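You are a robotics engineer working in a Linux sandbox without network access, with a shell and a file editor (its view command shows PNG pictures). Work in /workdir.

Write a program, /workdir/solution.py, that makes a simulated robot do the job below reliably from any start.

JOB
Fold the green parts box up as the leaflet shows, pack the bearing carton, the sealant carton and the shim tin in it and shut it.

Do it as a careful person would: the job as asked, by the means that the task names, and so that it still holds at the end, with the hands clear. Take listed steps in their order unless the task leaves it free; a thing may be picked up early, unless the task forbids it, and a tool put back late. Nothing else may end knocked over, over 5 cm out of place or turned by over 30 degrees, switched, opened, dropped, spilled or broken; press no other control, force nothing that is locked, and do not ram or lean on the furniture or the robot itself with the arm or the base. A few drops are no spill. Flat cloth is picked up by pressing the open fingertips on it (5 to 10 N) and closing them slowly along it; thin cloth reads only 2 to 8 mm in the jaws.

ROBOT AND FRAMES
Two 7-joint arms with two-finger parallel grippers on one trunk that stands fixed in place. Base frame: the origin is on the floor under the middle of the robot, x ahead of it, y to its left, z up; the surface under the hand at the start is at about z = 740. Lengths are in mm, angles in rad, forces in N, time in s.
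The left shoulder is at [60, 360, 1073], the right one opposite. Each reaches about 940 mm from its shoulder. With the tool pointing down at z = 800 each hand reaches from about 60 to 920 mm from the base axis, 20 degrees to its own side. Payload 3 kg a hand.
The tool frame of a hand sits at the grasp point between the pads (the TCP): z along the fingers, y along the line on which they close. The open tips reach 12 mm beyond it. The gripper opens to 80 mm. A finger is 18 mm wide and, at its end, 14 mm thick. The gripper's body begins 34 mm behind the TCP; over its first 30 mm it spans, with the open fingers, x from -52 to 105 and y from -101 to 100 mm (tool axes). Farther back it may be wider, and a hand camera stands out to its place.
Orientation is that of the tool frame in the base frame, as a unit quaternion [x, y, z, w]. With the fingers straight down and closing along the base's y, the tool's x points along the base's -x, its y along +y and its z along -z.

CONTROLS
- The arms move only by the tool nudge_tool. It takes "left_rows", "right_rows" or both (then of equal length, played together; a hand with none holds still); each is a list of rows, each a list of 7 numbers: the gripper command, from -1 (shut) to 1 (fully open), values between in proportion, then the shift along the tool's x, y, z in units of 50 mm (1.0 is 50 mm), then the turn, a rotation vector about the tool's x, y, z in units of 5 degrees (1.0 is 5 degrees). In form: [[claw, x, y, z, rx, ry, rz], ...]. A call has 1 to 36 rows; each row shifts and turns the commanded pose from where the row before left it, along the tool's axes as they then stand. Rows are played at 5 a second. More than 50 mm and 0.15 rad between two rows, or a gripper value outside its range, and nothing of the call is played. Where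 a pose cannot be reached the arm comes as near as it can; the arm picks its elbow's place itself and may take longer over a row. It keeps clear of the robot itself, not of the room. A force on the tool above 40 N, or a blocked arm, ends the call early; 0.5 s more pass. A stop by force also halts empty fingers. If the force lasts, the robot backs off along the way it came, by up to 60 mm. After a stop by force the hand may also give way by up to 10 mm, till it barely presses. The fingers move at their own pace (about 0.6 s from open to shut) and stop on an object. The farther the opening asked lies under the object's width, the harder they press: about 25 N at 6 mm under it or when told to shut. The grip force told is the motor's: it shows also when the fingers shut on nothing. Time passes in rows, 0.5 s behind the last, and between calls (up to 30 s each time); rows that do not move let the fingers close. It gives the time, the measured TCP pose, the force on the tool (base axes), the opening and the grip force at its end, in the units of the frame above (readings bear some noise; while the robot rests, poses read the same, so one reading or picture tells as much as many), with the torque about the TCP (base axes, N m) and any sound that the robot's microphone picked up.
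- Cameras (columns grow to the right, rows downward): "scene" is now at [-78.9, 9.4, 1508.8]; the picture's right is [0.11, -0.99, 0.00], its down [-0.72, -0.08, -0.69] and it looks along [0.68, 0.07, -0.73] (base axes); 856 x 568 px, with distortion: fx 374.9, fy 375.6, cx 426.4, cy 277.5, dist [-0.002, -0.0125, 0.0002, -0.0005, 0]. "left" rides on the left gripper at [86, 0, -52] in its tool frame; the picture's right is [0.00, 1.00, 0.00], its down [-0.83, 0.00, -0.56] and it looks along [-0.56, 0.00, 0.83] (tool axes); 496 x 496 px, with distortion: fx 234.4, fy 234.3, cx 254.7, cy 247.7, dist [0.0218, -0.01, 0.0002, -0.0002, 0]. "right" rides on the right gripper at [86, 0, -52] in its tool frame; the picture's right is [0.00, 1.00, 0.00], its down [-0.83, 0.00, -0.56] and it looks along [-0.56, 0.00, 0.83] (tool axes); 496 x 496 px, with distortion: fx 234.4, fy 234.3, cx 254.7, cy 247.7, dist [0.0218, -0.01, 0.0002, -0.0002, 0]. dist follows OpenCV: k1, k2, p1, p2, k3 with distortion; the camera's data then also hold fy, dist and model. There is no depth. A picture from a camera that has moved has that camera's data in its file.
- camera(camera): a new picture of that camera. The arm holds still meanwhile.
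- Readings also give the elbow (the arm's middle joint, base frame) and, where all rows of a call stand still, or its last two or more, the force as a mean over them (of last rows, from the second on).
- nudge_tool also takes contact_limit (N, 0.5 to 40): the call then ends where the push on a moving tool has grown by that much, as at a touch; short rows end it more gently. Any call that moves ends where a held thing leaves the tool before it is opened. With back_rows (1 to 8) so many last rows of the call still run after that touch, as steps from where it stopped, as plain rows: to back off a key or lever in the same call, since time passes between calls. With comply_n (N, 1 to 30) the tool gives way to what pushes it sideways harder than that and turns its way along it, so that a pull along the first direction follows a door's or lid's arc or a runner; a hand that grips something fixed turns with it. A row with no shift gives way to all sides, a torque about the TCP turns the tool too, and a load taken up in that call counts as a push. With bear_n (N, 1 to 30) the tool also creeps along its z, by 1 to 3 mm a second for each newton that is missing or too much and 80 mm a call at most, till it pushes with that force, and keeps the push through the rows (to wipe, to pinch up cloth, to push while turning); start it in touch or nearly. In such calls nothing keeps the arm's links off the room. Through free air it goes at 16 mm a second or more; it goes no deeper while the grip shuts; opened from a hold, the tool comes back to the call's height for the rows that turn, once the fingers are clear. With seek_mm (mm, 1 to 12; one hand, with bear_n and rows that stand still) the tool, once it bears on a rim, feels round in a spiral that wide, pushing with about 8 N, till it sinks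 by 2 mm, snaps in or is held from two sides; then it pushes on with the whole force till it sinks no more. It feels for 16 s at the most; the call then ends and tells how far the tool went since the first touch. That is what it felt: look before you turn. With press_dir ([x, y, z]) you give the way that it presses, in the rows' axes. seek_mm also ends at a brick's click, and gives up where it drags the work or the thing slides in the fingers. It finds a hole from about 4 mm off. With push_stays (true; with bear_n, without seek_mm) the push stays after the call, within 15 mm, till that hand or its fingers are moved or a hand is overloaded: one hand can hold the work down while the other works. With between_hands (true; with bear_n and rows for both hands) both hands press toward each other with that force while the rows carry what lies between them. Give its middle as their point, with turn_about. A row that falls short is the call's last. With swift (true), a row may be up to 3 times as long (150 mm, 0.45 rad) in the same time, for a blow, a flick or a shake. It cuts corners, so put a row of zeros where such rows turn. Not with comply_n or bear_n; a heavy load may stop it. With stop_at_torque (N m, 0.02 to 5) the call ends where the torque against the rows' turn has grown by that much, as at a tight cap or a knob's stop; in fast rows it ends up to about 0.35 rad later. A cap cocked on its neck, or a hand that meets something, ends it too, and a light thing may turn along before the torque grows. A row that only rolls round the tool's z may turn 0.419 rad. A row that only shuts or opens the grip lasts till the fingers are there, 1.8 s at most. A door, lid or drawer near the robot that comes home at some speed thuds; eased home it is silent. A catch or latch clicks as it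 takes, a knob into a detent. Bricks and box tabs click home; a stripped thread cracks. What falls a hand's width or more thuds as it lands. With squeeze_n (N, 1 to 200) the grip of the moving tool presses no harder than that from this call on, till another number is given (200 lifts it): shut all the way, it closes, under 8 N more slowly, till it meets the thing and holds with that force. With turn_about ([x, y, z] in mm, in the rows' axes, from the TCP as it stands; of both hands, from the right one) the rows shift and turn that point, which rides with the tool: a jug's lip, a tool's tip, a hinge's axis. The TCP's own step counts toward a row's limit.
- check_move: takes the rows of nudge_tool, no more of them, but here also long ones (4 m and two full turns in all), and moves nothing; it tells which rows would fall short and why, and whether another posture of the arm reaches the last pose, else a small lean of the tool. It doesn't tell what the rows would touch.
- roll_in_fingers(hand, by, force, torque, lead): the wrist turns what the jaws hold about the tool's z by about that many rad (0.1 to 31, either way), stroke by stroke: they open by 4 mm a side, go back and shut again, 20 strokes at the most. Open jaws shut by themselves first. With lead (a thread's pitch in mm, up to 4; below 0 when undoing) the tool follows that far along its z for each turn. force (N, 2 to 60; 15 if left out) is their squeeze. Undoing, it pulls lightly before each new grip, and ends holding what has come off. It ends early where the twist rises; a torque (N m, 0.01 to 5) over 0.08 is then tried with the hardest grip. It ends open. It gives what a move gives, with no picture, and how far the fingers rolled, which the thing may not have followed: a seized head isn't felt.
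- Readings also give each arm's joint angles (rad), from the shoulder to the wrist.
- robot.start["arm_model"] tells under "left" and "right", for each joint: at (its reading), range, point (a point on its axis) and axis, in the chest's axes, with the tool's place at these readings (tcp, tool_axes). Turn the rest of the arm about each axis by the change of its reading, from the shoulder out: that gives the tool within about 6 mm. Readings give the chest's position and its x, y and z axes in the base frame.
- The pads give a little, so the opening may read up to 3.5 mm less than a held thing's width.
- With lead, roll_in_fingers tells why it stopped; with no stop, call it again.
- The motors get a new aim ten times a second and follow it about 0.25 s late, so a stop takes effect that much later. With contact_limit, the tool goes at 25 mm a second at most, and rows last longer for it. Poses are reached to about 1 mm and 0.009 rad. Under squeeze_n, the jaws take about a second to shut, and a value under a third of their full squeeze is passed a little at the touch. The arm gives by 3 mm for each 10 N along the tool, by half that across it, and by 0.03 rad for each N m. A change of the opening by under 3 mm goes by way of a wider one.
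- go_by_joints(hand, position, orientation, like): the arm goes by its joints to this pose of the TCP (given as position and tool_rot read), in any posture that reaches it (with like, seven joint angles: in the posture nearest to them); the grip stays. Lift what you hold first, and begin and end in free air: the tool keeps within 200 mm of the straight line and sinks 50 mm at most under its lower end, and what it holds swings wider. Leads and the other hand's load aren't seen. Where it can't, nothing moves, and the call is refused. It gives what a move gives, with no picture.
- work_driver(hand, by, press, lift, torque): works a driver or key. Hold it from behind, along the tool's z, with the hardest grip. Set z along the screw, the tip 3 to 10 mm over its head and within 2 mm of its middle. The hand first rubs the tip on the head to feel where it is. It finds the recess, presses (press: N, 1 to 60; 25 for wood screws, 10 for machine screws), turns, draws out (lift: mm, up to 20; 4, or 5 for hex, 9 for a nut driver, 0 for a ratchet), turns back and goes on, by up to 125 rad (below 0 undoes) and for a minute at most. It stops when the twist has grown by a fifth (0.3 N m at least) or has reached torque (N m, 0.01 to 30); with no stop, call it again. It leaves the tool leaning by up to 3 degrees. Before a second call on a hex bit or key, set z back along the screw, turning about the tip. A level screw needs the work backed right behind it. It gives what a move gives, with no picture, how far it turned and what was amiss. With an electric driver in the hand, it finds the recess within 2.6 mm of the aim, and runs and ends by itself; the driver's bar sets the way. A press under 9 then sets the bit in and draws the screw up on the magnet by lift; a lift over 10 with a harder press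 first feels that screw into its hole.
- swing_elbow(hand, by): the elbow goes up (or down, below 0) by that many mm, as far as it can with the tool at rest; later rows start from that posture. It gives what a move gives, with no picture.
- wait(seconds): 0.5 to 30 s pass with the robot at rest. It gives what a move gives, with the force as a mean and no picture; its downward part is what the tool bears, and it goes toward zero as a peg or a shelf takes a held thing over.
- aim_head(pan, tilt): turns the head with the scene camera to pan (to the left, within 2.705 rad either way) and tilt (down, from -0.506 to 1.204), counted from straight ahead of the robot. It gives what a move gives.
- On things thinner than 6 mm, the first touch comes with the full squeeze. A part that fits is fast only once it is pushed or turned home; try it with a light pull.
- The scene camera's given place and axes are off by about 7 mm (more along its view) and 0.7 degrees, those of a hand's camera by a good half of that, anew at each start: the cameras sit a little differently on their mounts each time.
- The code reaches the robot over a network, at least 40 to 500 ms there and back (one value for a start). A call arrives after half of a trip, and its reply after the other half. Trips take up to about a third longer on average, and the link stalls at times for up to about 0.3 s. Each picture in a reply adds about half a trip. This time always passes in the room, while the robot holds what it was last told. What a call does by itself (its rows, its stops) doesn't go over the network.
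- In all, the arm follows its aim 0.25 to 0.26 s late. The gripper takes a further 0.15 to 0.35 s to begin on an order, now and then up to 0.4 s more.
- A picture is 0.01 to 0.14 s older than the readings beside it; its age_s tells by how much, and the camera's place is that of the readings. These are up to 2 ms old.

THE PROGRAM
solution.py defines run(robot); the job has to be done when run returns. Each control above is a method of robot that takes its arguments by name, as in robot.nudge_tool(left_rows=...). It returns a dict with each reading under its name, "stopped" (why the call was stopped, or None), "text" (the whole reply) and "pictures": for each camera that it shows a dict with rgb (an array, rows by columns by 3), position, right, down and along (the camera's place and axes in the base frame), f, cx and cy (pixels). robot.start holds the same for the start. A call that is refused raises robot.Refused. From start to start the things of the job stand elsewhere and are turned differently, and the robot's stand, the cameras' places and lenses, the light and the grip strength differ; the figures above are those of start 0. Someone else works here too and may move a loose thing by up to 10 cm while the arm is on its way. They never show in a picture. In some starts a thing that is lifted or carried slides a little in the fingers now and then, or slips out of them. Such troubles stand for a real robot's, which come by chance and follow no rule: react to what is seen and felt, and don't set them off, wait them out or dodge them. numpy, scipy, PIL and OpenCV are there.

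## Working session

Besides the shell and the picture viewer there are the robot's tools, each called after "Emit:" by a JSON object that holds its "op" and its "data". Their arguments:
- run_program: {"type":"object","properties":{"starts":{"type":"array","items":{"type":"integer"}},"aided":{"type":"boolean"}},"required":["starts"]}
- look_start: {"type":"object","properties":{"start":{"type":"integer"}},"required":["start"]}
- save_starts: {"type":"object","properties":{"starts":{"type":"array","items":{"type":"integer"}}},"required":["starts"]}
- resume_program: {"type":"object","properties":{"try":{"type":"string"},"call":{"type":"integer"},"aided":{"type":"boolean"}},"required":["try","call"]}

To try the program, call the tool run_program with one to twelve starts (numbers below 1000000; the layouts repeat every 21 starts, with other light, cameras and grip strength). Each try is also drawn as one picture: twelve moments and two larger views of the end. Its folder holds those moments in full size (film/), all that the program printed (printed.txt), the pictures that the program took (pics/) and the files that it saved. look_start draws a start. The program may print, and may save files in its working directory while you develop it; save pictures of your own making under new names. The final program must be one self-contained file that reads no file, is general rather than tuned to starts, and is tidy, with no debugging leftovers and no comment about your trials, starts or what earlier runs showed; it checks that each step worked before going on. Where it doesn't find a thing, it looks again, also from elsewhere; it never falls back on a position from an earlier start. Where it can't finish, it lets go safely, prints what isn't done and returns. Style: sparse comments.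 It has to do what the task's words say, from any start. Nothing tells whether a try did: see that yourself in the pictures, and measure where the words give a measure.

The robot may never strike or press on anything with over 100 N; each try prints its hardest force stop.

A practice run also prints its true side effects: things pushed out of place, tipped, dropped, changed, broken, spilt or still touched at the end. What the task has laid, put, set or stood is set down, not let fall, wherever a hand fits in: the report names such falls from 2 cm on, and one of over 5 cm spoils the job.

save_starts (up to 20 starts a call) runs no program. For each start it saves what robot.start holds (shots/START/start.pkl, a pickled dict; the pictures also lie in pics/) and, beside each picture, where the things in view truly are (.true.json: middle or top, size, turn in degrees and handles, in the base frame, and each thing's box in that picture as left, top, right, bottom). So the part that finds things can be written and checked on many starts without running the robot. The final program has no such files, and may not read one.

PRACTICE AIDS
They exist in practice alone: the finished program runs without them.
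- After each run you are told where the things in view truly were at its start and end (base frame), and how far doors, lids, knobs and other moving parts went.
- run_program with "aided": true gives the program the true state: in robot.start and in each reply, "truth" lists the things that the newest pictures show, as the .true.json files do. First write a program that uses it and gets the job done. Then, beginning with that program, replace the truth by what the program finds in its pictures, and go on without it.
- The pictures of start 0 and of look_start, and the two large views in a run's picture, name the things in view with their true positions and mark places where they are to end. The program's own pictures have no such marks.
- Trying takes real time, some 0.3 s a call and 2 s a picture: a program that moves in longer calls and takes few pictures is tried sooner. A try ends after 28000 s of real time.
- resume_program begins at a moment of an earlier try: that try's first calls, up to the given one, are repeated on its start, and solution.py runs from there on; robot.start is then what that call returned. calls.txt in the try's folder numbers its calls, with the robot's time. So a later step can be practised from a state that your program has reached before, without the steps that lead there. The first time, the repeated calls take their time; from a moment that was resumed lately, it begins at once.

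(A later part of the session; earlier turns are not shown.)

View /workdir/runs/084_start104/film.png

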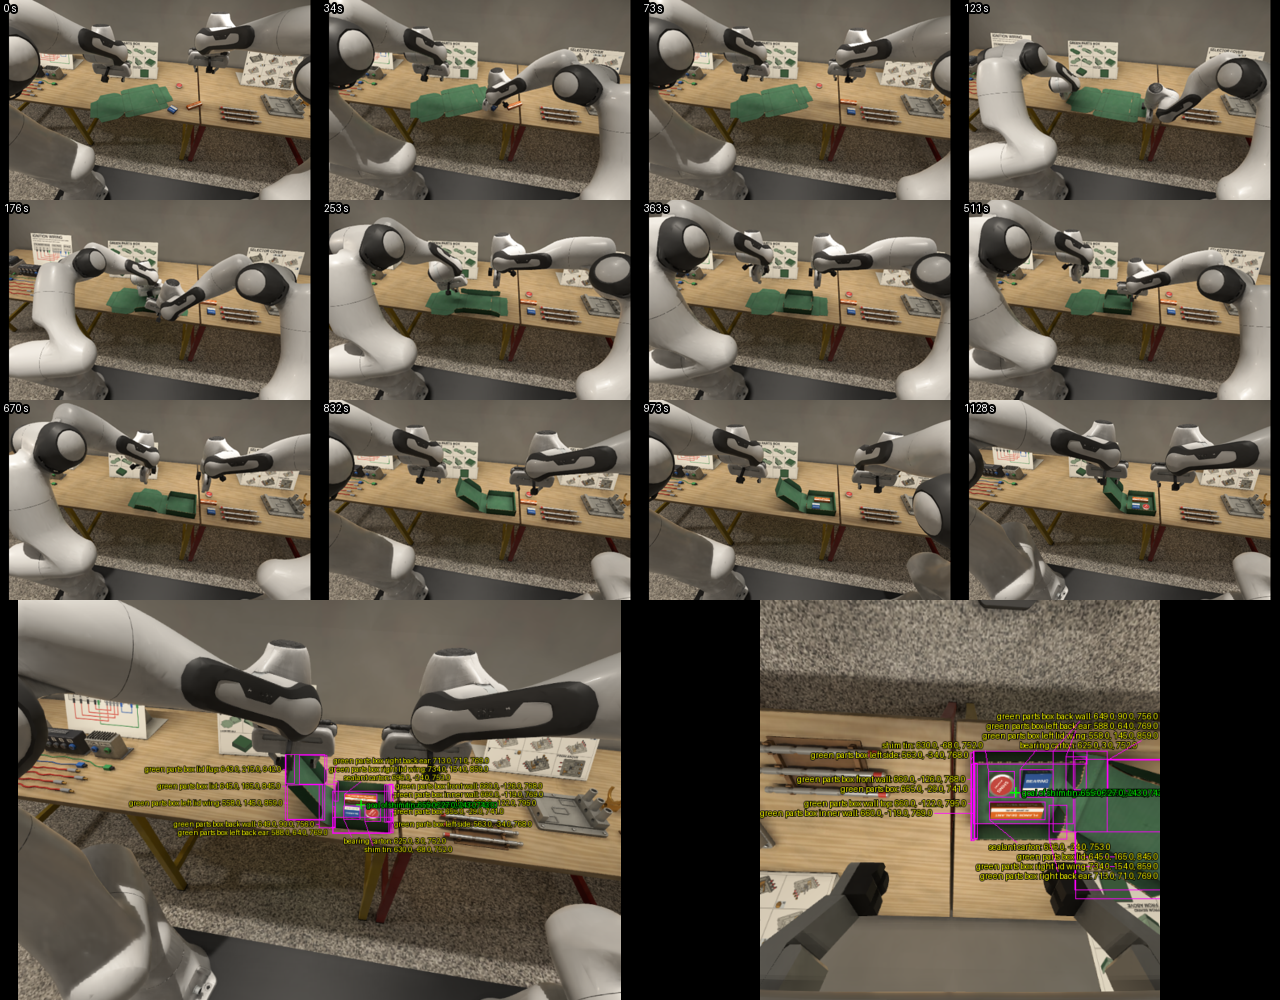

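```bash
cd /workdir; cat src/m_main.py; awk '/def (crease_flap|fold_flap|lid|shut|swing)/{p=1} p' src/c_fold.py | head -170
```

```text
def work_zones(box):
    """What the blank and the hands sweep over while it is slid, folded and pulled."""
    zones = []
    for f in (box, between(box, BLANK_PLACE, 0.5)):
        zones += [Block(*f.point(0, 85)[:2], f.yaw, (300, 490, 60)), Block(*f.point(0, -190)[:2], f.yaw, (196, 110, 60))]
    return zones + [Block(635, 180, 0, (370, 680, 60))]


def run(robot):
    arms, eyes = Arms(robot), Eyes(robot)
    folder, packer = Folder(arms, eyes), None
    to_do = ['fold the box', 'pack it', 'shut it']
    try:
        views = folder.find_blank()
        packer = Packer(arms, eyes, room_map(views, folder.box))
        arms.retire('left', vec(560, 380, 1000))
        packer.clear(work_zones(folder.box))
        folder.look()
        folder.fold()
        to_do.pop(0)
        packer.pack(folder)
        to_do.pop(0)
        folder.look()
        folder.shut()
        print('The box is folded, packed and shut.')
    except (Trouble, Miss, robot.Refused) as trouble:
        if packer:
            packer.back_off()
        folder.back_off()
        print(f"Not done: {', '.join(to_do)} ({str(trouble) or 'a move fell short'}).")
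    def fold_flap(self, hand, pusher, length, angle, top):
        """Card springs back to about 0.6 of its bend, so the flap is held well past upright for a while."""
        arms = self.arms
        self.lift_flap(hand, pusher, length, angle)
        arms.play({hand: [pusher.on_flap(length, a) for a in arc(56, top)]}, step=12)
        arms.wait(7)
        arms.play({hand: [pusher.on_flap(length, a) for a in arc(top, 75, 10)] + [pusher.on_flap(length, 50)]})
        arms.shift(hand, 55 * UP, free=True)

    def carry(self):
        """Take the blank by its two ends and slide it to where both hands reach all of it."""
        arms, box, goal = self.arms, self.box, BLANK_PLACE

        def ends(box, gap, z):
            goals = {}
            for hand, u, v, yaw in (('left', 40, 386 + gap, -90), ('right', -40, -219 - gap, 90)):
                R = box.tool(yaw, -15)
                goals[hand] = (box.point(u, v, z + tip_drop(R)), R, 0)
            return goals
        arms.fly(ends(box, 9, 10))
        arms.play({h: [g] for h, g in ends(box, 9, 2).items()}, step=4, free=True)
        arms.play({h: [ends(box, 7, 0.2)[h], ends(box, -2.5, 0.2)[h]] for h in HANDS}, step=3)
        n = int(np.linalg.norm(goal.origin - box.origin) / 12 + abs(goal.yaw - box.yaw) / 2) + 2
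        arms.must({h: [ends(between(box, goal, t), -2.5, 0.2)[h] for t in np.linspace(0, 1, n)[1:]] for h in HANDS})
        arms.play({h: [ends(goal, 5, 0.5)[h]] for h in HANDS}, step=3)
        self.fit.state[:3] = *goal.origin[:2], goal.yaw
        arms.play({h: [ends(goal, 8, 95)[h]] for h in HANDS}, free=True)

    def place_blank(self):
        self.achieve('sliding the blank into reach', lambda: self.near(BLANK_PLACE, 25, 9), self.carry)

    def fold_side(self, su):
        self.place_blank()
        box, fit = self.box, self.fit
        hand, other = HANDS if su > 0 else HANDS[::-1]
        R = box.tool(-180 if su > 0 else 0)
        self.arms.fly({hand: (box.point(su * 160, su * 60, 110), R, 0)})
        if su > 0:
            self.hold(other, -30, -48, box.tool(0, 0, -20))
        else:
            self.hold(other, 30, 42, box.tool(-180, 14, 17), draw=0.16)
        self.fold_flap(hand, Pusher(box.point(su * 91.5, su * 25), box.way(su, 0), box.way(0, su), R, 20), 53, fit['side', su], 163)
        fit['side', su], fit['ear', su, 1], fit['ear', su, -1] = 87, -14, -14
        self.let_go(other)

    def fold_ear(self, hand, su, sv, top):
        box, arms = self.box, self.arms
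        R = box.tool(0, 0, sv * 20)
        hull = (box.R.inv() * R).apply(FINGER)

        def at(angle, height, spare=0):
            finger = hull[hull[:, 2] + tip_drop(R) + min(height, 18) < 54]
            swing = turn(UP, su * sv * angle)
            out = swing.apply([su, 0, 0])
            p = vec(su * 91.5, sv * 93, height + tip_drop(R)) + 42 * swing.apply([0, sv, 0])
            return box.point(*(p + (1.5 + spare - (finger @ out).min()) * out)), R, 0
        arms.fly({hand: at(-15, 14, 22)})
        arms.play({hand: [at(a, np.interp(a, [20, 100], [14, 18])) for a in arc(-15, top, 10)]}, contact_limit=10)
        arms.wait(4)
        path = [at(a, np.interp(a, [110, top], [14, 18])) for a in arc(top, 60, 10)]
        if sv < 0:
            # Bending the ear draws the side wall outward, so that is nudged upright again.
            path += [(box.point(su * u, v, 18 + tip_drop(R)), R) for u, v in ((114, -122), (114, -76), (103, -76), (99, -76), (99, -76), (110, -76))]
        arms.play({hand: path + [(path[-1][0] + 75 * UP, R)]}, step=14, free=True)
        self.fit['ear', su, sv] = 84

    def fold_ears(self, sv):
        self.place_blank()
        box = self.box
        hand, other = HANDS if sv > 0 else HANDS[::-1]
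        self.arms.fly({hand: (box.point(0, sv * 150, 120), box.tool(0, 0, sv * 20), 0)})
        self.hold(other, 0, -180 if sv > 0 else 135, box.tool(sv * 90, 0, -sv * 10), 24)
        for su in (1, -1):
            if self.fit['ear', su, sv] < 72:
                self.fold_ear(hand, su, sv, 146)
        self.let_go(other)

    def raise_front(self):
        box, arms, fit = self.box, self.arms, self.fit
        arms.fly({'right': (box.point(0, -230, 110), box.tool(90), 0)})
        self.hold('left', 0, 50, box.tool(0), 22)
        pusher = Pusher(box.point(0, -96.5), box.way(0, -1), box.way(-1, 0), box.tool(90))
        if fit['front'] < 9:
            self.prise('right', pusher, 111, 72, 4)
        self.heave('right', pusher, 111, 13, 55, 3.5, 6)
        arms.play({'right': [pusher.pose(110 * cosd(a) - 1.5, 110 * sind(a) - 20) for a in arc(56, 102, 5)]})
        arms.play({'right': [pusher.pose(110 * cosd(a), 110 * sind(a) - 20) for a in arc(100, 45, 8)] + [pusher.pose(105, 100)]})
        fit['front'], fit['top'], fit['inner'] = 40, 17, 6
        self.let_go('left')

    def astride(self, s, z, w=56, lean=0):
        """The right hand over the front wall: its inner pad stands s inside the crease, that fingertip z over the table."""
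        R = self.box.tool(0, 0, -lean)
        return self.box.point(0, -96.5 + s, z) - R.apply([0, w / 2, TIP]), R, w

    def roll_front(self):
        """One finger rolls the inner wall over the ears, and the jaws draw both walls together."""
        arms, fit, at = self.arms, self.fit, self.astride
        arms.clicks = 0
        arms.fly({'right': at(-110, 100)})
        self.hold('left', 0, 125, self.box.tool(-90, 0, 12), 24)
        if fit['top'] + fit['inner'] < 60:
            path = [at(-105, 60)] + [at(108 * cosd(180 - a) - 16, 108 * sind(a) - 14) for a in arc(50, 90, 8)]
            path += [at(42 * cosd(a) - 10, 57 + 42 * sind(a)) for a in arc(80, 35, 10)] + [at(33, 72), at(40, 65), at(42, 58), at(39, 51), at(32, 44)]
        else:
            # The wall is hooked over already: the outer finger raises it first.
            path = [at(-70, 85, 76, 30), at(-20, 64, 76, 30), at(62, 78, 76, 30)] + [at(36, 63, 44, 30)] * 5 + [at(32, 44, 44)]
        fit['front'], fit['top'], fit['inner'] = 50, 35, 60
        # Spiralling in keeps the narrow top steep, so that the tabs pass over the floor.
        arms.must({'right': path + [at(25, 38), at(19, 34), at(19, 34)]}, step=7)
        for s, z, w, narrower in ((23, 33, 56, 44), (22, 31, 44, 33), (21, 28, 33, 23), (15, 24, 23, 14)):
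            arms.go('right', *at(s, z, w), step=5)
            if arms.grip('right', narrower) > max(narrower + 5, 26):
                raise Miss
        self.let_go('left')

    def lock_front(self):
        """With both walls pinched, the palm presses on their top till the tabs click home."""
        arms, fit, at = self.arms, self.fit, self.astride
        if fit['front'] < 80:
            self.roll_front()
        else:
            arms.fly({'right': at(22, 24, 36)})
        for z, squeeze in ((17, 8), (19, 16), (22, 200)):
            arms.go('right', at(3.5, z, 0)[0])
            if arms.grip('right', 0, squeeze) < 11:
                break
        else:
            raise Miss
        arms.grip('right', 0, 8)
        arms.go('right', at(3.5, 9, 0)[0], step=3)
        for force in (20, 30, 34, 35.5, 35.5, 35.5):
            arms.lean_on('right', force)
            arms.wait(0.5 if force < 32 else 3)
            if arms.clicks >= 2:
                self.seat_front()
                break
        fit['front'], fit['top'], fit['inner'] = 90, 89, 91
        for su in (-1, 1):
            fit['side', su], fit['ear', su, -1] = 89.5, 90
        arms.go('right', at(3.5, 14, 0)[0], step=4)
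        self.release_front(60)

    def seat_front(self):
        """The pinch holds the inner wall back, so the last of the way is pressed with the jaws loose."""
        arms = self.arms
        arms.go('right', self.astride(3.5, 14, 0)[0], step=4)
        arms.grip('right', 16)
        arms.go('right', self.astride(3.5, 9, 0)[0], step=3)
        for force in (25, 32, 34.5, 34.5):
            arms.lean_on('right', force)
            arms.wait(0.5 if force < 33 else 5)

    def release_front(self, width):
        self.arms.grip('right', width)
        self.arms.shift('right', 90 * UP, free=True)

    def drag(self):
        """Pull the tray by its front wall till the lid lies in reach of both hands."""
        box, arms, goal = self.box, self.arms, TRAY_PLACE
        arms.fly({'right': (box.point(0, -93, 75 + TIP), box.tool(0), 36)})
        arms.must({'right': [(box.point(0, -93, 22 + TIP), box.tool(0))]}, step=12, contact_limit=12)
        if not 6 < arms.grip('right', 0) < 13:
            raise Miss
        arms.must({'right': [(goal.point(0, -93, 22 + TIP), goal.tool(0))]}, step=15)
        self.fit.state[:3] = *goal.origin[:2], goal.yaw
        self.release_front(44)

    def place_tray(self, distance=18):
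        self.achieve('pulling the tray into reach', lambda: self.near(TRAY_PLACE, distance, 5.5), self.drag)
```

```bash
cd /workdir; sed -n 66,150p src/c_fold.py; sed -n 400,510p src/c_fold.py; tail -42 runs/084_start104/calls.txt | cut -c1-220; python3 - <<'E'
import cv2,numpy as np
d='runs/084_start104/pics/'
ims=[cv2.imread(d+f) for f in ('516_left.png','529_left.png','541_left.png','517_right.png','530_right.png','542_right.png')]
cv2.imwrite('tmp/l104.png',np.vstack([np.hstack(ims[:3]),np.hstack(ims[3:])]))
E
```

```text
                return views
        raise Trouble('the flat box was not found')

    def look(self, *creases):
        """Measure the box's place and angles; the named creases may have turned far."""
        fit, tall = self.fit, self.fit['back'] > 0.5 or 'lid' in creases
        known = fit.state.copy()
        for attempt in range(3):
            fit.state = known.copy()
            spots = [('left', (-140, 200, 290), 0), ('right', (-140, -110, 290), 0)] if tall else [('left', (0, 235, 220), -90), ('right', (0, -110, 220), 90)]
            self.part()
            for hand, (u, v, z), yaw in spots[::-1] if self.box.local(self.arms.aim['right'][0])[1] > 50 else spots:
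                p = drawn_in(hand, self.box.point(u + 20 * attempt, v, z + 35 * attempt))
                with suppress(Miss):
                    self.arms.fly({hand: (p, self.box.tool(yaw), 80)}, z - 30, 40)
            views = self.eyes.views(*HANDS)
            if attempt:
                fit.search(views + self.eyes.views('scene'), 140, 14, 30, 5)
            if self.measure(views, creases) > 0.6:
                return
        raise Trouble('the box is no longer seen as it should be')

    def part(self):
        """Take the lifted hands apart, so that they can rise and turn freely."""
        aim = self.arms.aim
        short = 270 - (aim['left'][0] - aim['right'][0])[1]
        if short > 10:
            self.arms.play({h: [(aim[h][0] + vec(0, short * share, 0), aim[h][1])] for h, share in zip(HANDS, (0.3, -0.7))}, free=True)

    def measure(self, views, creases):
        fit = self.fit
        for _ in range(2):
            fit.search(views, 24, 6, 10, 2)
            fit.refine(views, (7, 4))
            for name in creases:
                if name == 'inner':
                    fit.swing(views, ('front', 'top', 'inner'), [(90, 89, 91), (35, 17, 6), *product(range(30, 75, 4), (30, 55), (45, 60, 75))])
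                elif name == 'front':
                    fit.swing(views, ('front', 'top', 'inner'), [(0, 0, 0), *product(range(3, 75, 3), [17], [6])])
                elif name == 'lid':
                    fit.swing(views, ('back', 'lid'), [(a, b - a) for a, b in product(range(0, 91, 6), range(0, 184, 3)) if -7 < b - a < min(2 * a, 97)])
                else:
                    fit.swing(views, [name], np.arange(-20 if name[0] == 'ear' else 0, 125, 5))
            quality = fit.refine(views, (5, 3, 3))
            if quality > 0.8:
                break
        return quality

    def back_off(self):
        arms = self.arms
        for hand in HANDS:
            if arms.width[hand] < 1.5 < arms.opening(hand):
                arms.grip(hand, 40)
            arms.shift(hand, max(TABLE + 130 - arms.aim[hand][0][2], 20) * UP, free=True)

    def achieve(self, what, done, act, *creases, tries=6):
        """Act and look, till it is done."""
        for _ in range(tries):
            if done():
                return
            try:
                act()
            except Miss:
                self.back_off()
            self.look(*creases)
        if not done():
            raise Trouble(what + ' did not work')

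    def near(self, place, distance, spin):
        return np.linalg.norm(self.box.origin - place.origin) < distance and abs(self.box.yaw - place.yaw) < spin

    def hold(self, hand, u, v, R, force=28, draw=0.1):
        """Pin the card to the table with the fingertips."""
        arms, drop = self.arms, tip_drop(R)
        arms.fly({hand: (self.box.point(u, v, drop + 12), R, 0)})
        p = self.box.point(u, v, drop + 1.5)
        arms.go(hand, p, R, step=2.7)
        # The arm gives outward under load; drawing it in cancels that.
        path = [(p + draw * force * inward(hand, p) * min(i / 4, 1), R) for i in range(9)]
        arms.play({hand: path}, press=-UP, bear_n=force, push_stays=True)
        if arms.force(hand)[2] < force / 2:
            raise Miss

    def let_go(self, hand):
        p, R = self.arms.aim[hand]
        self.fit['flap'] = 65
        self.let_go('right')

    def hold_tray(self):
        """Press the tray down with the right palm across both side walls."""
        arms, R = self.arms, self.box.tool(90, 0, -15)
        p = self.box.point(0, -62, 54.5) - R.apply([20, 0, -34])
        arms.fly({'right': (p + 14 * UP, R, 0)})
        arms.go('right', p + 4 * UP, step=3)
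        arms.touch('right', -8 * UP, 2)
        arms.stay('right', 9, press=-UP, bear_n=24, push_stays=True)

    def raise_back(self):
        """Lift the lid by its flap, kept taut so that the back wall's crease gives and not the lid's."""
        box, arms, fit = self.box, self.arms, self.fit
        start, bend = fit['back'] + fit['lid'], fit['flap'] + 4

        def pinch(angle, r=30):
            span = np.interp(angle, [0, 25, 70], [236, 235.5, 234.8])
            flap = angle + min(bend, np.interp(angle, [0, 50, 91], [70, 56, 16]))
            way = vec(0, 96.5, 1.5) + span * vec(0, cosd(angle), sind(angle)) + r * vec(0, cosd(flap), sind(flap))
            return box.point(*way), box.tool(0, 0, 90 - flap)
        arms.fly({'left': (*pinch(start, 75), 32)}, 95 + 4 * start)
        self.hold_tray()
        arms.play({'left': [pinch(start)]}, step=10)
        if not 0.8 < arms.grip('left', 0) < 7:
            raise Miss
        arms.play({'left': [pinch(a) for a in arc(start, 91, 4)]})
        arms.wait(8)
        arms.play({'left': [pinch(a) for a in arc(91, 34, 4)]})
        arms.grip('left', 40)
        arms.play({'left': [pinch(34, 110)]}, free=True)
        fit['back'], fit['lid'] = 34, 0
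        self.let_go('right')

    def fold(self):
        """Steps 2 to 7 of the leaflet."""
        fit = self.fit
        self.place_blank()
        for su in (-1, 1):
            self.achieve('folding a side up', lambda: fit['side', su] > 80, lambda: self.fold_side(su), ('side', su))
        for sv in (1, -1):
            self.achieve('folding the ears in', lambda: min(fit['ear', su, sv] for su in (-1, 1)) >= 72, lambda: self.fold_ears(sv),
                         ('ear', -1, sv), ('ear', 1, sv))
        self.achieve('raising the front wall', lambda: fit['front'] > 28, self.raise_front, 'front')
        self.achieve('locking the front wall', lambda: fit['front'] > 83 and self.arms.clicks >= 2, self.lock_front, 'inner')
        for su in (-1, 1):
            self.achieve('folding a wing up', lambda: fit['wing', su] > 84, lambda: self.fold_wing(su), ('wing', su))
        self.achieve('folding the flap up', lambda: fit['flap'] > 52, self.fold_tuck, 'flap')
        self.achieve('raising the back wall', lambda: fit['back'] + fit['lid'] > 26, self.raise_back, 'lid', 'flap')

    def on_lid(self, angle, reach=None):
        """The open left hand with its nearer finger on the lid; angle 0 is flat open, 180 shut."""
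        wall = min(angle - max(self.fit['lid'], 0) - 6, 90) if angle < 140 else 90
        near = np.interp(angle, [150, 156, 162], [82.5, 78, 84]) / cosd(min(180 - angle, 89))
        reach = reach or min(np.interp(angle, [75, 100], [172, 155]), near)
        R = self.box.tool(0, 0, np.interp(angle, [45, 90], [35, 25]))
        normal = self.box.way(0, sind(angle), -cosd(angle))
        p = self.box.point(0, 96.5 + 53.1 * cosd(wall) + reach * cosd(angle), 1.5 + 53.1 * sind(wall) + reach * sind(angle))
        return p + (1.5 + max(0, -R.apply([0, 14, 0]) @ normal)) * normal - R.apply([0, -54, TIP]), R, 80

    def on_tuck(self, angle, tuck, reach):
        """The shut right fingers on the lid's flap."""
        R, way = self.box.tool(90, 0, -25), angle + tuck
        p = vec(0, 96.5, 54.6) + 183 * vec(0, cosd(angle), sind(angle)) + reach * vec(0, cosd(way), sind(way)) + 1.5 * vec(0, sind(way), -cosd(way))
        return self.box.point(*p) - R.apply([-9, 0, TIP]), R, 0

    def shut_lid(self):
        """The left hand swings the lid over and ends with a finger behind the back wall; the right tucks the flap in."""
        box, arms, fit, lid = self.box, self.arms, self.fit, self.on_lid
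        start, aside = np.clip(fit['back'] + fit['lid'] - 12, 25, 150), (box.point(0, -185, 110), box.tool(90, 0, -25), 0)
        arms.fly({'right': aside})
        arms.fly({'left': lid(start, 235 if start < 100 else None)}, 300)
        arms.play({'left': [lid(a) for a in (start, *arc(start, max(start, 110), 5))]}, step=15)
        arms.must({'left': [lid(a) for a in arc(max(start, 110), 162, 2)]}, contact_limit=8)
        if arms.rides_high('left', 1.5):
            arms.go('left', *lid(162))
        for tuck in (110, 114, 118):
            arms.play({'right': [self.on_tuck(162, a, np.interp(a, [60, 100], [32, 27])) for a in arc(-10, tuck, 8)]}, contact_limit=10)
            shares = np.linspace(0, 1, 10)[1:]
            arms.play({'left': [lid(162 + 11 * t) for t in shares], 'right': [self.on_tuck(162 + 7 * t, tuck, 27 - 5 * t) for t in shares]})
            arms.play({'right': [aside]}, step=15)
            down = any(arms.go('left', *lid(182), step=1.5, contact_limit=12) for _ in range(3))
            arms.wait(10)
            # A flap that has missed lies on the front wall and holds the lid up.
            if down and arms.force('left')[2] < 6.5:
                break
            arms.play({'left': [lid(a) for a in arc(178, 162, 4)]})
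        p, R = arms.aim['left']
        arms.play({'left': [(p + box.way(0, 20, 80), R), (p + box.way(0, 150, 190), R)]}, step=20, free=True)
        fit['back'], fit['lid'], fit['flap'] = 89, 92, 87

    def shut(self):
        self.achieve('shutting the lid', lambda: self.fit['back'] + self.fit['lid'] > 173, self.shut_lid, 'lid', tries=3)
459 1027.6 s camera
460 1031.9 s nudge_tool
461 1033.5 s nudge_tool
462 1033.5 s camera
463 1033.6 s camera
464 1037.5 s nudge_tool
465 1040.6 s nudge_tool
466 1041.5 s nudge_tool
467 1049.3 s nudge_tool
468 1050.5 s nudge_tool
469 1053.4 s nudge_tool
470 1054.2 s nudge_tool
471 1055.0 s nudge_tool
472 1055.7 s nudge_tool
473 1058.1 s nudge_tool
474 1061.9 s nudge_tool
475 1061.9 s camera
476 1062.0 s camera
477 1069.4 s nudge_tool
478 1072.4 s nudge_tool
479 1079.9 s nudge_tool
480 1083.4 s nudge_tool
481 1084.2 s nudge_tool
482 1085.0 s nudge_tool
483 1086.5 s nudge_tool
484 1089.0 s nudge_tool
485 1092.8 s nudge_tool
486 1092.9 s camera
487 1093.0 s camera
488 1100.1 s nudge_tool
489 1102.8 s nudge_tool
490 1110.0 s nudge_tool
491 1113.8 s nudge_tool
492 1114.5 s nudge_tool
493 1115.3 s nudge_tool
494 1116.1 s nudge_tool
495 1118.7 s nudge_tool
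496 1122.5 s nudge_tool
497 1122.6 s camera
498 1122.7 s camera
499 1127.6 s nudge_tool
500 1128.4 s nudge_tool
```

View /workdir/tmp/l104.png

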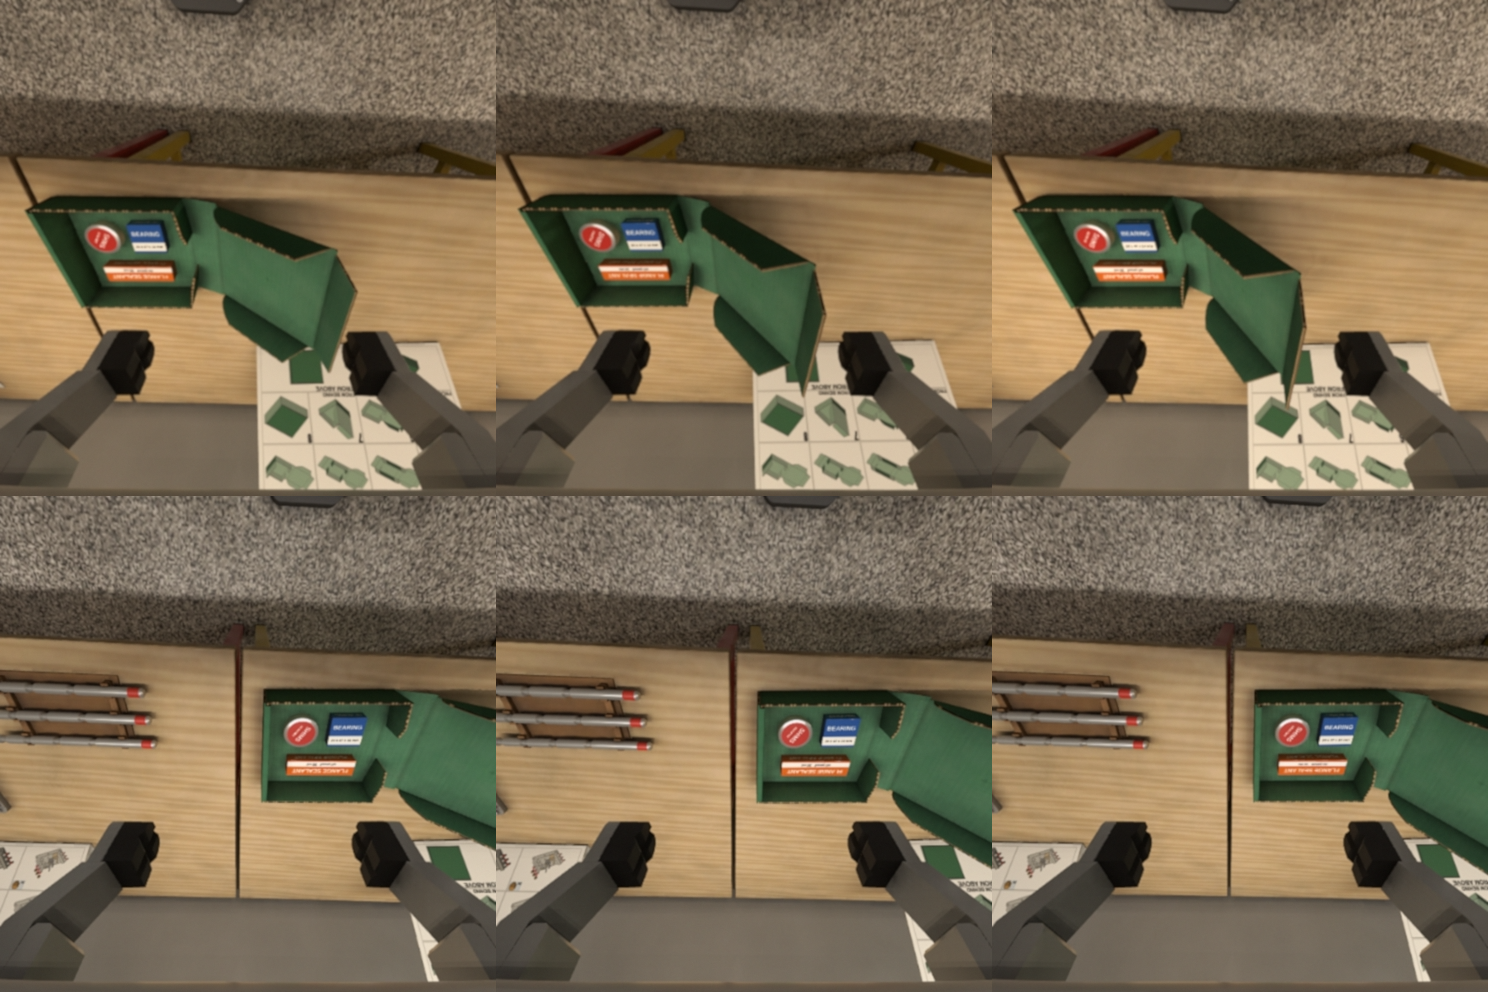

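```bash
cd /workdir; awk '/^class Arms/{p=1} p' src/a_core.py; cat src/z_dbg.py | head -150
```

```text
class Arms:
    """Moves the hands through poses given in the base frame."""

    def __init__(self, robot):
        self.robot = robot
        self.reply = robot.start
        self.width = {h: float(np.clip(self.opening(h), 0, 80)) for h in HANDS}
        self.aim = {h: self.pose(h) for h in HANDS}
        self.readings = {h: 1 for h in HANDS}
        self.clicks = 0

    def note(self, reply):
        self.reply = reply
        self.clicks += (reply.get('heard') or '').count('click')

    def pose(self, hand):
        return vec(*self.reply[hand + '_position']), Rot.from_quat(self.reply[hand + '_tool_rot'])

    def force(self, hand):
        return vec(*self.reply.get(hand + '_mean force', self.reply[hand + '_force']))

    def opening(self, hand):
        return self.reply[hand + '_grip_width']

    def plan(self, paths, step):
        """Cut the paths into equally many short steps (position, orientation, opening)."""
        trail = {h: [(*self.aim[h], self.width[h])] for h in paths}
        for goals in zip(*paths.values()):
            legs = [(h, p - trail[h][-1][0], (trail[h][-1][1].inv() * R).as_rotvec(), w) for h, (p, R, *w) in zip(paths, goals)]
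            n = int(np.ceil(max(max(1, np.linalg.norm(d) / step - 1e-6, np.linalg.norm(spin) / 0.14) for _, d, spin, _ in legs)))
            for h, d, spin, w in legs:
                p0, R0, w0 = trail[h][-1]
                trail[h] += [(p0 + d * i / n, R0 * Rot.from_rotvec(spin * i / n), w[0] if w else w0) for i in range(1, n + 1)]
        return trail

    def play(self, paths, step=40, press=None, free=False, carrying=False, **options):
        """paths: for each hand equally many (position, orientation[, opening]). True if all was played."""
        trail = self.plan(paths, step)
        first = next(iter(paths))
        if press is not None:
            options['press_dir'] = self.aim[first][1].inv().apply(press).tolist()
        for i in range(0, len(trail[first]) - 1, 36):
            parts = {h: trail[h][i:i + 37] for h in paths}
            rows = {h + '_rows': [[float(x) for x in (w / 40 - 1, *R0.inv().apply(p - p0) / 50, *np.degrees((R0.inv() * R).as_rotvec()) / 5)]
                                  for (p0, R0, _), (p, R, w) in zip(part, part[1:])] for h, part in parts.items()}
            self.note(self.robot.nudge_tool(**rows, **options))
            text = self.reply['text']
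            cut = bool(self.reply['stopped']) or 'out of reach' in text
            for h, part in parts.items():
                self.aim[h], self.width[h] = part[-1][:2], part[-1][2]
                if cut and 'as much as was asked' not in text:
                    self.aim[h], self.readings[h] = self.pose(h), 0
                elif cut or 'bear_n' in options:
                    self.aim[h], self.readings[h] = (self.pose(h)[0], self.aim[h][1]), 0
                elif free and np.linalg.norm(self.force(h)) < 2.5:
                    self.resync(h)
            row = not carrying and re.search(r'stopped in row (\d+).{0,20}the held thing left', text)
            if row and i + int(row[1]) < len(trail[first]) - 1:
                return self.play({h: trail[h][i + int(row[1]) + 1:] for h in paths}, 49, press, free, **options)
            if cut:
                return bool(row)
        return True

    def resync(self, hand):
        """In free air the readings scatter about the commanded pose, so their mean is taken for it."""
        self.readings[hand] = min(self.readings[hand] + 1, 4)
        (p, R), (p1, R1), k = self.aim[hand], self.pose(hand), 1 / self.readings[hand]
        self.aim[hand] = (p + k * (p1 - p), R * Rot.from_rotvec(k * (R.inv() * R1).as_rotvec()))

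    def rides_high(self, hand, tolerance):
        """Whether the resting hand stands above its aim. If so, its next move makes up for that."""
        p, R = self.aim[hand]
        high = self.pose(hand)[0][2] - p[2]
        if high > tolerance:
            self.aim[hand] = (p + 0.8 * high * UP, R)
        return high > tolerance

    def must(self, paths, **options):
        if not self.play(paths, **options):
            raise Miss

    def go(self, hand, p, R=None, width=None, **options):
        R = self.aim[hand][1] if R is None else R
        return self.play({hand: [(p, R, self.width[hand] if width is None else width)]}, **options)

    def shift(self, hand, d, **options):
        return self.go(hand, self.aim[hand][0] + d, **options)

    def stay(self, hand, rows=3, width=None, **options):
        return self.play({hand: [(*self.aim[hand], self.width[hand] if width is None else width)] * rows}, **options)

    def grip(self, hand, width, squeeze=200):
        """Set the fingers and wait till they stand still."""
        for _ in range(6):
            before = self.opening(hand)
            self.stay(hand, 4, width, squeeze_n=squeeze)
            now = self.opening(hand)
            if abs(now - width) < 1.5 or abs(now - before) < 0.5:
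                break
        return now

    def wait(self, seconds):
        self.note(self.robot.wait(seconds=seconds))

    def flight(self, hand, p, R, width, over):
        p0, R0 = self.aim[hand]
        a, b = (vec(q[0], q[1], max(q[2], TABLE + TIP + over)) for q in (p0, p))
        (yaw0, lean0), (yaw1, lean1) = yaw_and_lean(hand, R0), yaw_and_lean(hand, R)
        path = [(a, R0, self.width[hand])]
        for t in (1 / 3, 2 / 3, 1):
            path.append((a + t * (b - a), attitude(yaw0 + t * (yaw1 - yaw0), lean0 + t * (lean1 - lean0)), width))
        return path + [(p, R, width)]

    def fly(self, goals, over=95, slack=4, step=48):
        """Up, across and down to the goals (position, orientation, opening) of one hand or both."""
        off = np.inf
        for attempt in range(3):
            if off < 15:
                for h in goals:
                    self.aim[h], self.readings[h] = (self.pose(h)[0], self.aim[h][1]), 1
            self.play({h: [goal] if off < 15 else self.flight(h, *goal, over) for h, goal in goals.items()}, step, free=True)
            if self.reply['stopped'] and 'force' in self.reply['stopped']:
                break
            off = max(np.linalg.norm(self.pose(h)[0] - goal[0]) for h, goal in goals.items())
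            if off < slack + attempt:
                return
        raise Miss

    def retire(self, hand, p):
        """Take the open hand to a place high over the bench, by its joints if the wrist has wound up."""
        if abs(self.reply[hand + '_joint angles'][4]) < 1.5:
            with suppress(Miss):
                return self.fly({hand: (p, attitude(0), 80)}, 180, 40)
        self.shift(hand, max(TABLE + 200 - self.aim[hand][0][2], 5) * UP, width=80)
        with suppress(self.robot.Refused):
            self.note(self.robot.go_by_joints(hand=hand, position=p.tolist(), orientation=[0, 1, 0, 0], like=[0, 0.3, 0, 1.9, 0, 1, 0]))
        self.aim[hand], self.readings[hand] = self.pose(hand), 1

    def touch(self, hand, d, force=3):
        """Creep along d; True if something was met."""
        return not self.shift(hand, d, step=1.5, contact_limit=force)

    def lean_on(self, hand, force):
        """Press down harder, to about this force. The arm gives outward under load, so it is drawn in as well."""
        f = self.force(hand)
        more = max(force - f[2], 0)
        self.shift(hand, np.append(f[:2] / 5, -more / 2.1) + 0.1 * more * inward(hand, self.aim[hand][0]), step=1)


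np.set_printoptions(precision=1, suppress=True, linewidth=200)
import json, pickle, traceback
DBG = {'truth': {}, 'n': 0}
import builtins
def print(*a, **k):
    with open('dbg.txt', 'a') as f: builtins.print(*a, **k, file=f)
    if a and str(a[0]).startswith(('Not done', 'The box')): builtins.print(*a)
ABBR = {'front': 'front wall', 'top': 'wall top', 'inner': 'inner wall', 'back': 'back wall', 'lid': 'lid', 'flap': 'lid flap'}
for _s, _n in ((-1, 'left'), (1, 'right')):
    ABBR.update({('side', _s): _n + ' side', ('wing', _s): _n + ' lid wing', ('ear', _s, 1): _n + ' back ear', ('ear', _s, -1): _n + ' front ear'})
ab = lambda n: ''.join(w[0] for w in n.split()).upper()


def _note(self, r, old=Arms.note):
    old(self, r)
    open('log.txt', 'a').write(json.dumps({k: (v if isinstance(v, (str, float, int, type(None))) else list(v)) for k, v in r.items() if k not in ('pictures', 'truth', 'chest axes')}) + '\n')
    known = ('stops so far', 't:', 'left_', 'right_', 'chest', 'head', 'left joints', 'right joints')
    for l in r['text'].split('\n'):
        if not l.startswith(known) and 'as much as was asked' not in l and 'held thing' not in l: print('  ! t%.0f' % r['t'], l[:150])
Arms.note = _note


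def _views(self, *cams):
    out = []
    for c in cams:
        r = self.robot.camera(camera=c)
        DBG['truth'].update({x['name'].replace('green parts box ', ''): x for x in r.get('truth', [])})
        if c not in self.gains:
            self.gains[c] = View(c, r['pictures'][c], self.mounts[c]).white_balance(); print('  gains', c, np.round(self.gains[c], 2).tolist())
        out.append(View(c, r['pictures'][c], self.mounts[c], self.gains[c]))
    DBG['views'] = DBG.get('views', [])[-5:] + out
    return out
Eyes.views = _views


def _refine(self, views, *a, old=BoxFinder.refine, **k):
    before = self.state.copy()
    q = old(self, views, *a, **k)
    DBG['q'] = q; DBG['last'] = views
    return q
BoxFinder.refine = _refine


def REPORT(self, tag, before):
    T, f = DBG['truth'], self.fit
    b = T.get('green parts box')
    DBG['n'] += 1
    pickle.dump(dict(tag=tag, before=before, after=f.state.copy(), truth=dict(T), views=[(v.camera, {**v.picture, 'rgb': cv2.imencode('.png', v.picture['rgb'])[1]}, v.mount.copy()) for v in DBG['last']]), open('look%02d.pkl' % DBG['n'], 'wb'))
    s = ' '.join(f"{ab(ABBR[n])}={f[n]:.0f}" + (f"/{T[ABBR[n]]['now']:.0f}" if ABBR[n] in T else '') for n in Card.NAMES[1:]
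                 if n in tag or (n == 'back' and 'lid' in tag) or (ABBR[n] in T and abs(T[ABBR[n]]['now'] - f[n]) > 4))
    print('t%.0f L%d q%.2f' % (self.arms.reply['t'], DBG['n'], DBG['q']), f.state[:3], 'err', f.state[:3] - [*b['centre'][:2], b['yaw']] if b else '', s)


def _look(self, *creases, old=Folder.look):
    DBG['truth'] = {}; before = self.fit.state.copy()
    try:
        old(self, *creases)
    except Trouble:
        print('  LOOK FAILED')
        raise
    finally:
        REPORT(self, creases, before)
Folder.look = _look


def _find_blank(self, old=Folder.find_blank):
    try:
        return old(self)
    finally:
        REPORT(self, (), self.fit.state.copy()); print('  mounts', *[np.round(m, 2).tolist() for m in list(self.eyes.mounts.values())[:2]])
Folder.find_blank = _find_blank


def _sight(self, view, name, *a, old=Packer.sight):
    ok = old(self, view, name, *a)
    T = DBG['truth'].get(name)
    if not ok: print('  unseen', name, '%.2f' % find_thing(view, name)[0], T and T['centre'])
    elif T:
        t = self.things[name]; e = np.append(t.origin[:2] - T['centre'][:2], wrap(t.yaw - T['yaw'], 0, 90) * (name != 'shim tin'))
        if np.abs(e).max() > 4: print('  off', name, e)
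    return ok
Packer.sight = _sight


def _take(self, hand, name, *a, old=Packer.take):
    g = old(self, hand, name, *a)
    print('t%.0f take' % self.arms.reply['t'], name[:4], hand, g and '%s lean %s' % (g[0], yaw_and_lean(hand, g[1])[1]), '%.1f' % self.arms.opening(hand))
    return g
Packer.take = _take


def _bring(self, hand, name, path, old=Packer.bring):
    old(self, hand, name, path); print('  brought', not self.mishap, path[-1][-1][0])
Packer.bring = _bring


def _bear(self, hand, pusher, path, force, old=Folder.bear_along):
    try:
        old(self, hand, pusher, path, force)
    finally:
        pass
Folder.bear_along = _bear


def _miss(self, *a):
    print('  MISS', [(f.name, f.lineno) for f in traceback.extract_stack()[-5:-1]])
Miss.__init__ = _miss


def _lean(self, hand, force, old=Arms.lean_on):
    old(self, hand, force); print('  lean %.0f z%.1f w%.1f' % (self.force(hand)[2], self.pose(hand)[0][2], self.opening(hand)), self.clicks, end='')
Arms.lean_on = _lean


def SHOW(job, tag='', cams='scene'):
    DBG['truth'] = {}
    job.eyes.views(*cams.split()); T = DBG['truth']
    b = T.get('green parts box', {})
    print(tag, FORCE(job, 'left'), FORCE(job, 'right'), *[int(x) for x in b.get('centre', [])], b.get('yaw'), b.get('tilt') or '', ' '.join(f"{ab(n)}={t['now']:.1f}" for n, t in T.items() if ab(n) in ('BW', 'L', 'LF', 'LLW', 'RLW')))


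def FORCE(job, h):
    return job.box.R.inv().apply(job.arms.force(h))


def _pinit(self, *a, old=Packer.__init__):
    old(self, *a); DBG['packer'] = self
Packer.__init__ = _pinit


def _report(self, tag, before, old=REPORT):
    old(self, tag, before)
    P = DBG.get('packer')
    json.dump(dict(t=self.arms.reply['t'], state=self.fit.state.tolist(), mounts={k: v.tolist() for k, v in self.eyes.mounts.items()}, clicks=self.arms.clicks,
                   things={n: [*t.origin[:2], t.yaw, t.floor] for n, t in (P.things if P else {}).items()}), open('state%02d.json' % DBG['n'], 'w'), default=float)
REPORT = _report


def ANG(job, tag, names, cams='scene', hand='right'):
    DBG['truth'] = {}
    job.eyes.views(*cams.split()); T = DBG['truth']
    print(tag, FORCE(job, hand), 'w%.1f' % job.arms.opening(hand), ' '.join(f"{ab(n)}={t['now']:.0f}" for n, t in T.items() if ab(n) in names.split()))


def _survey(self, views, name, old=Packer.survey):
    ok = old(self, views, name); t = self.things.get(name); T = DBG['truth'].get(name)
    print('  survey', name[:4], ok, t and vec(*t.origin[:2], t.floor, t.yaw), T and (T['centre'], T['yaw'], T.get('tilt')))
    return ok
```

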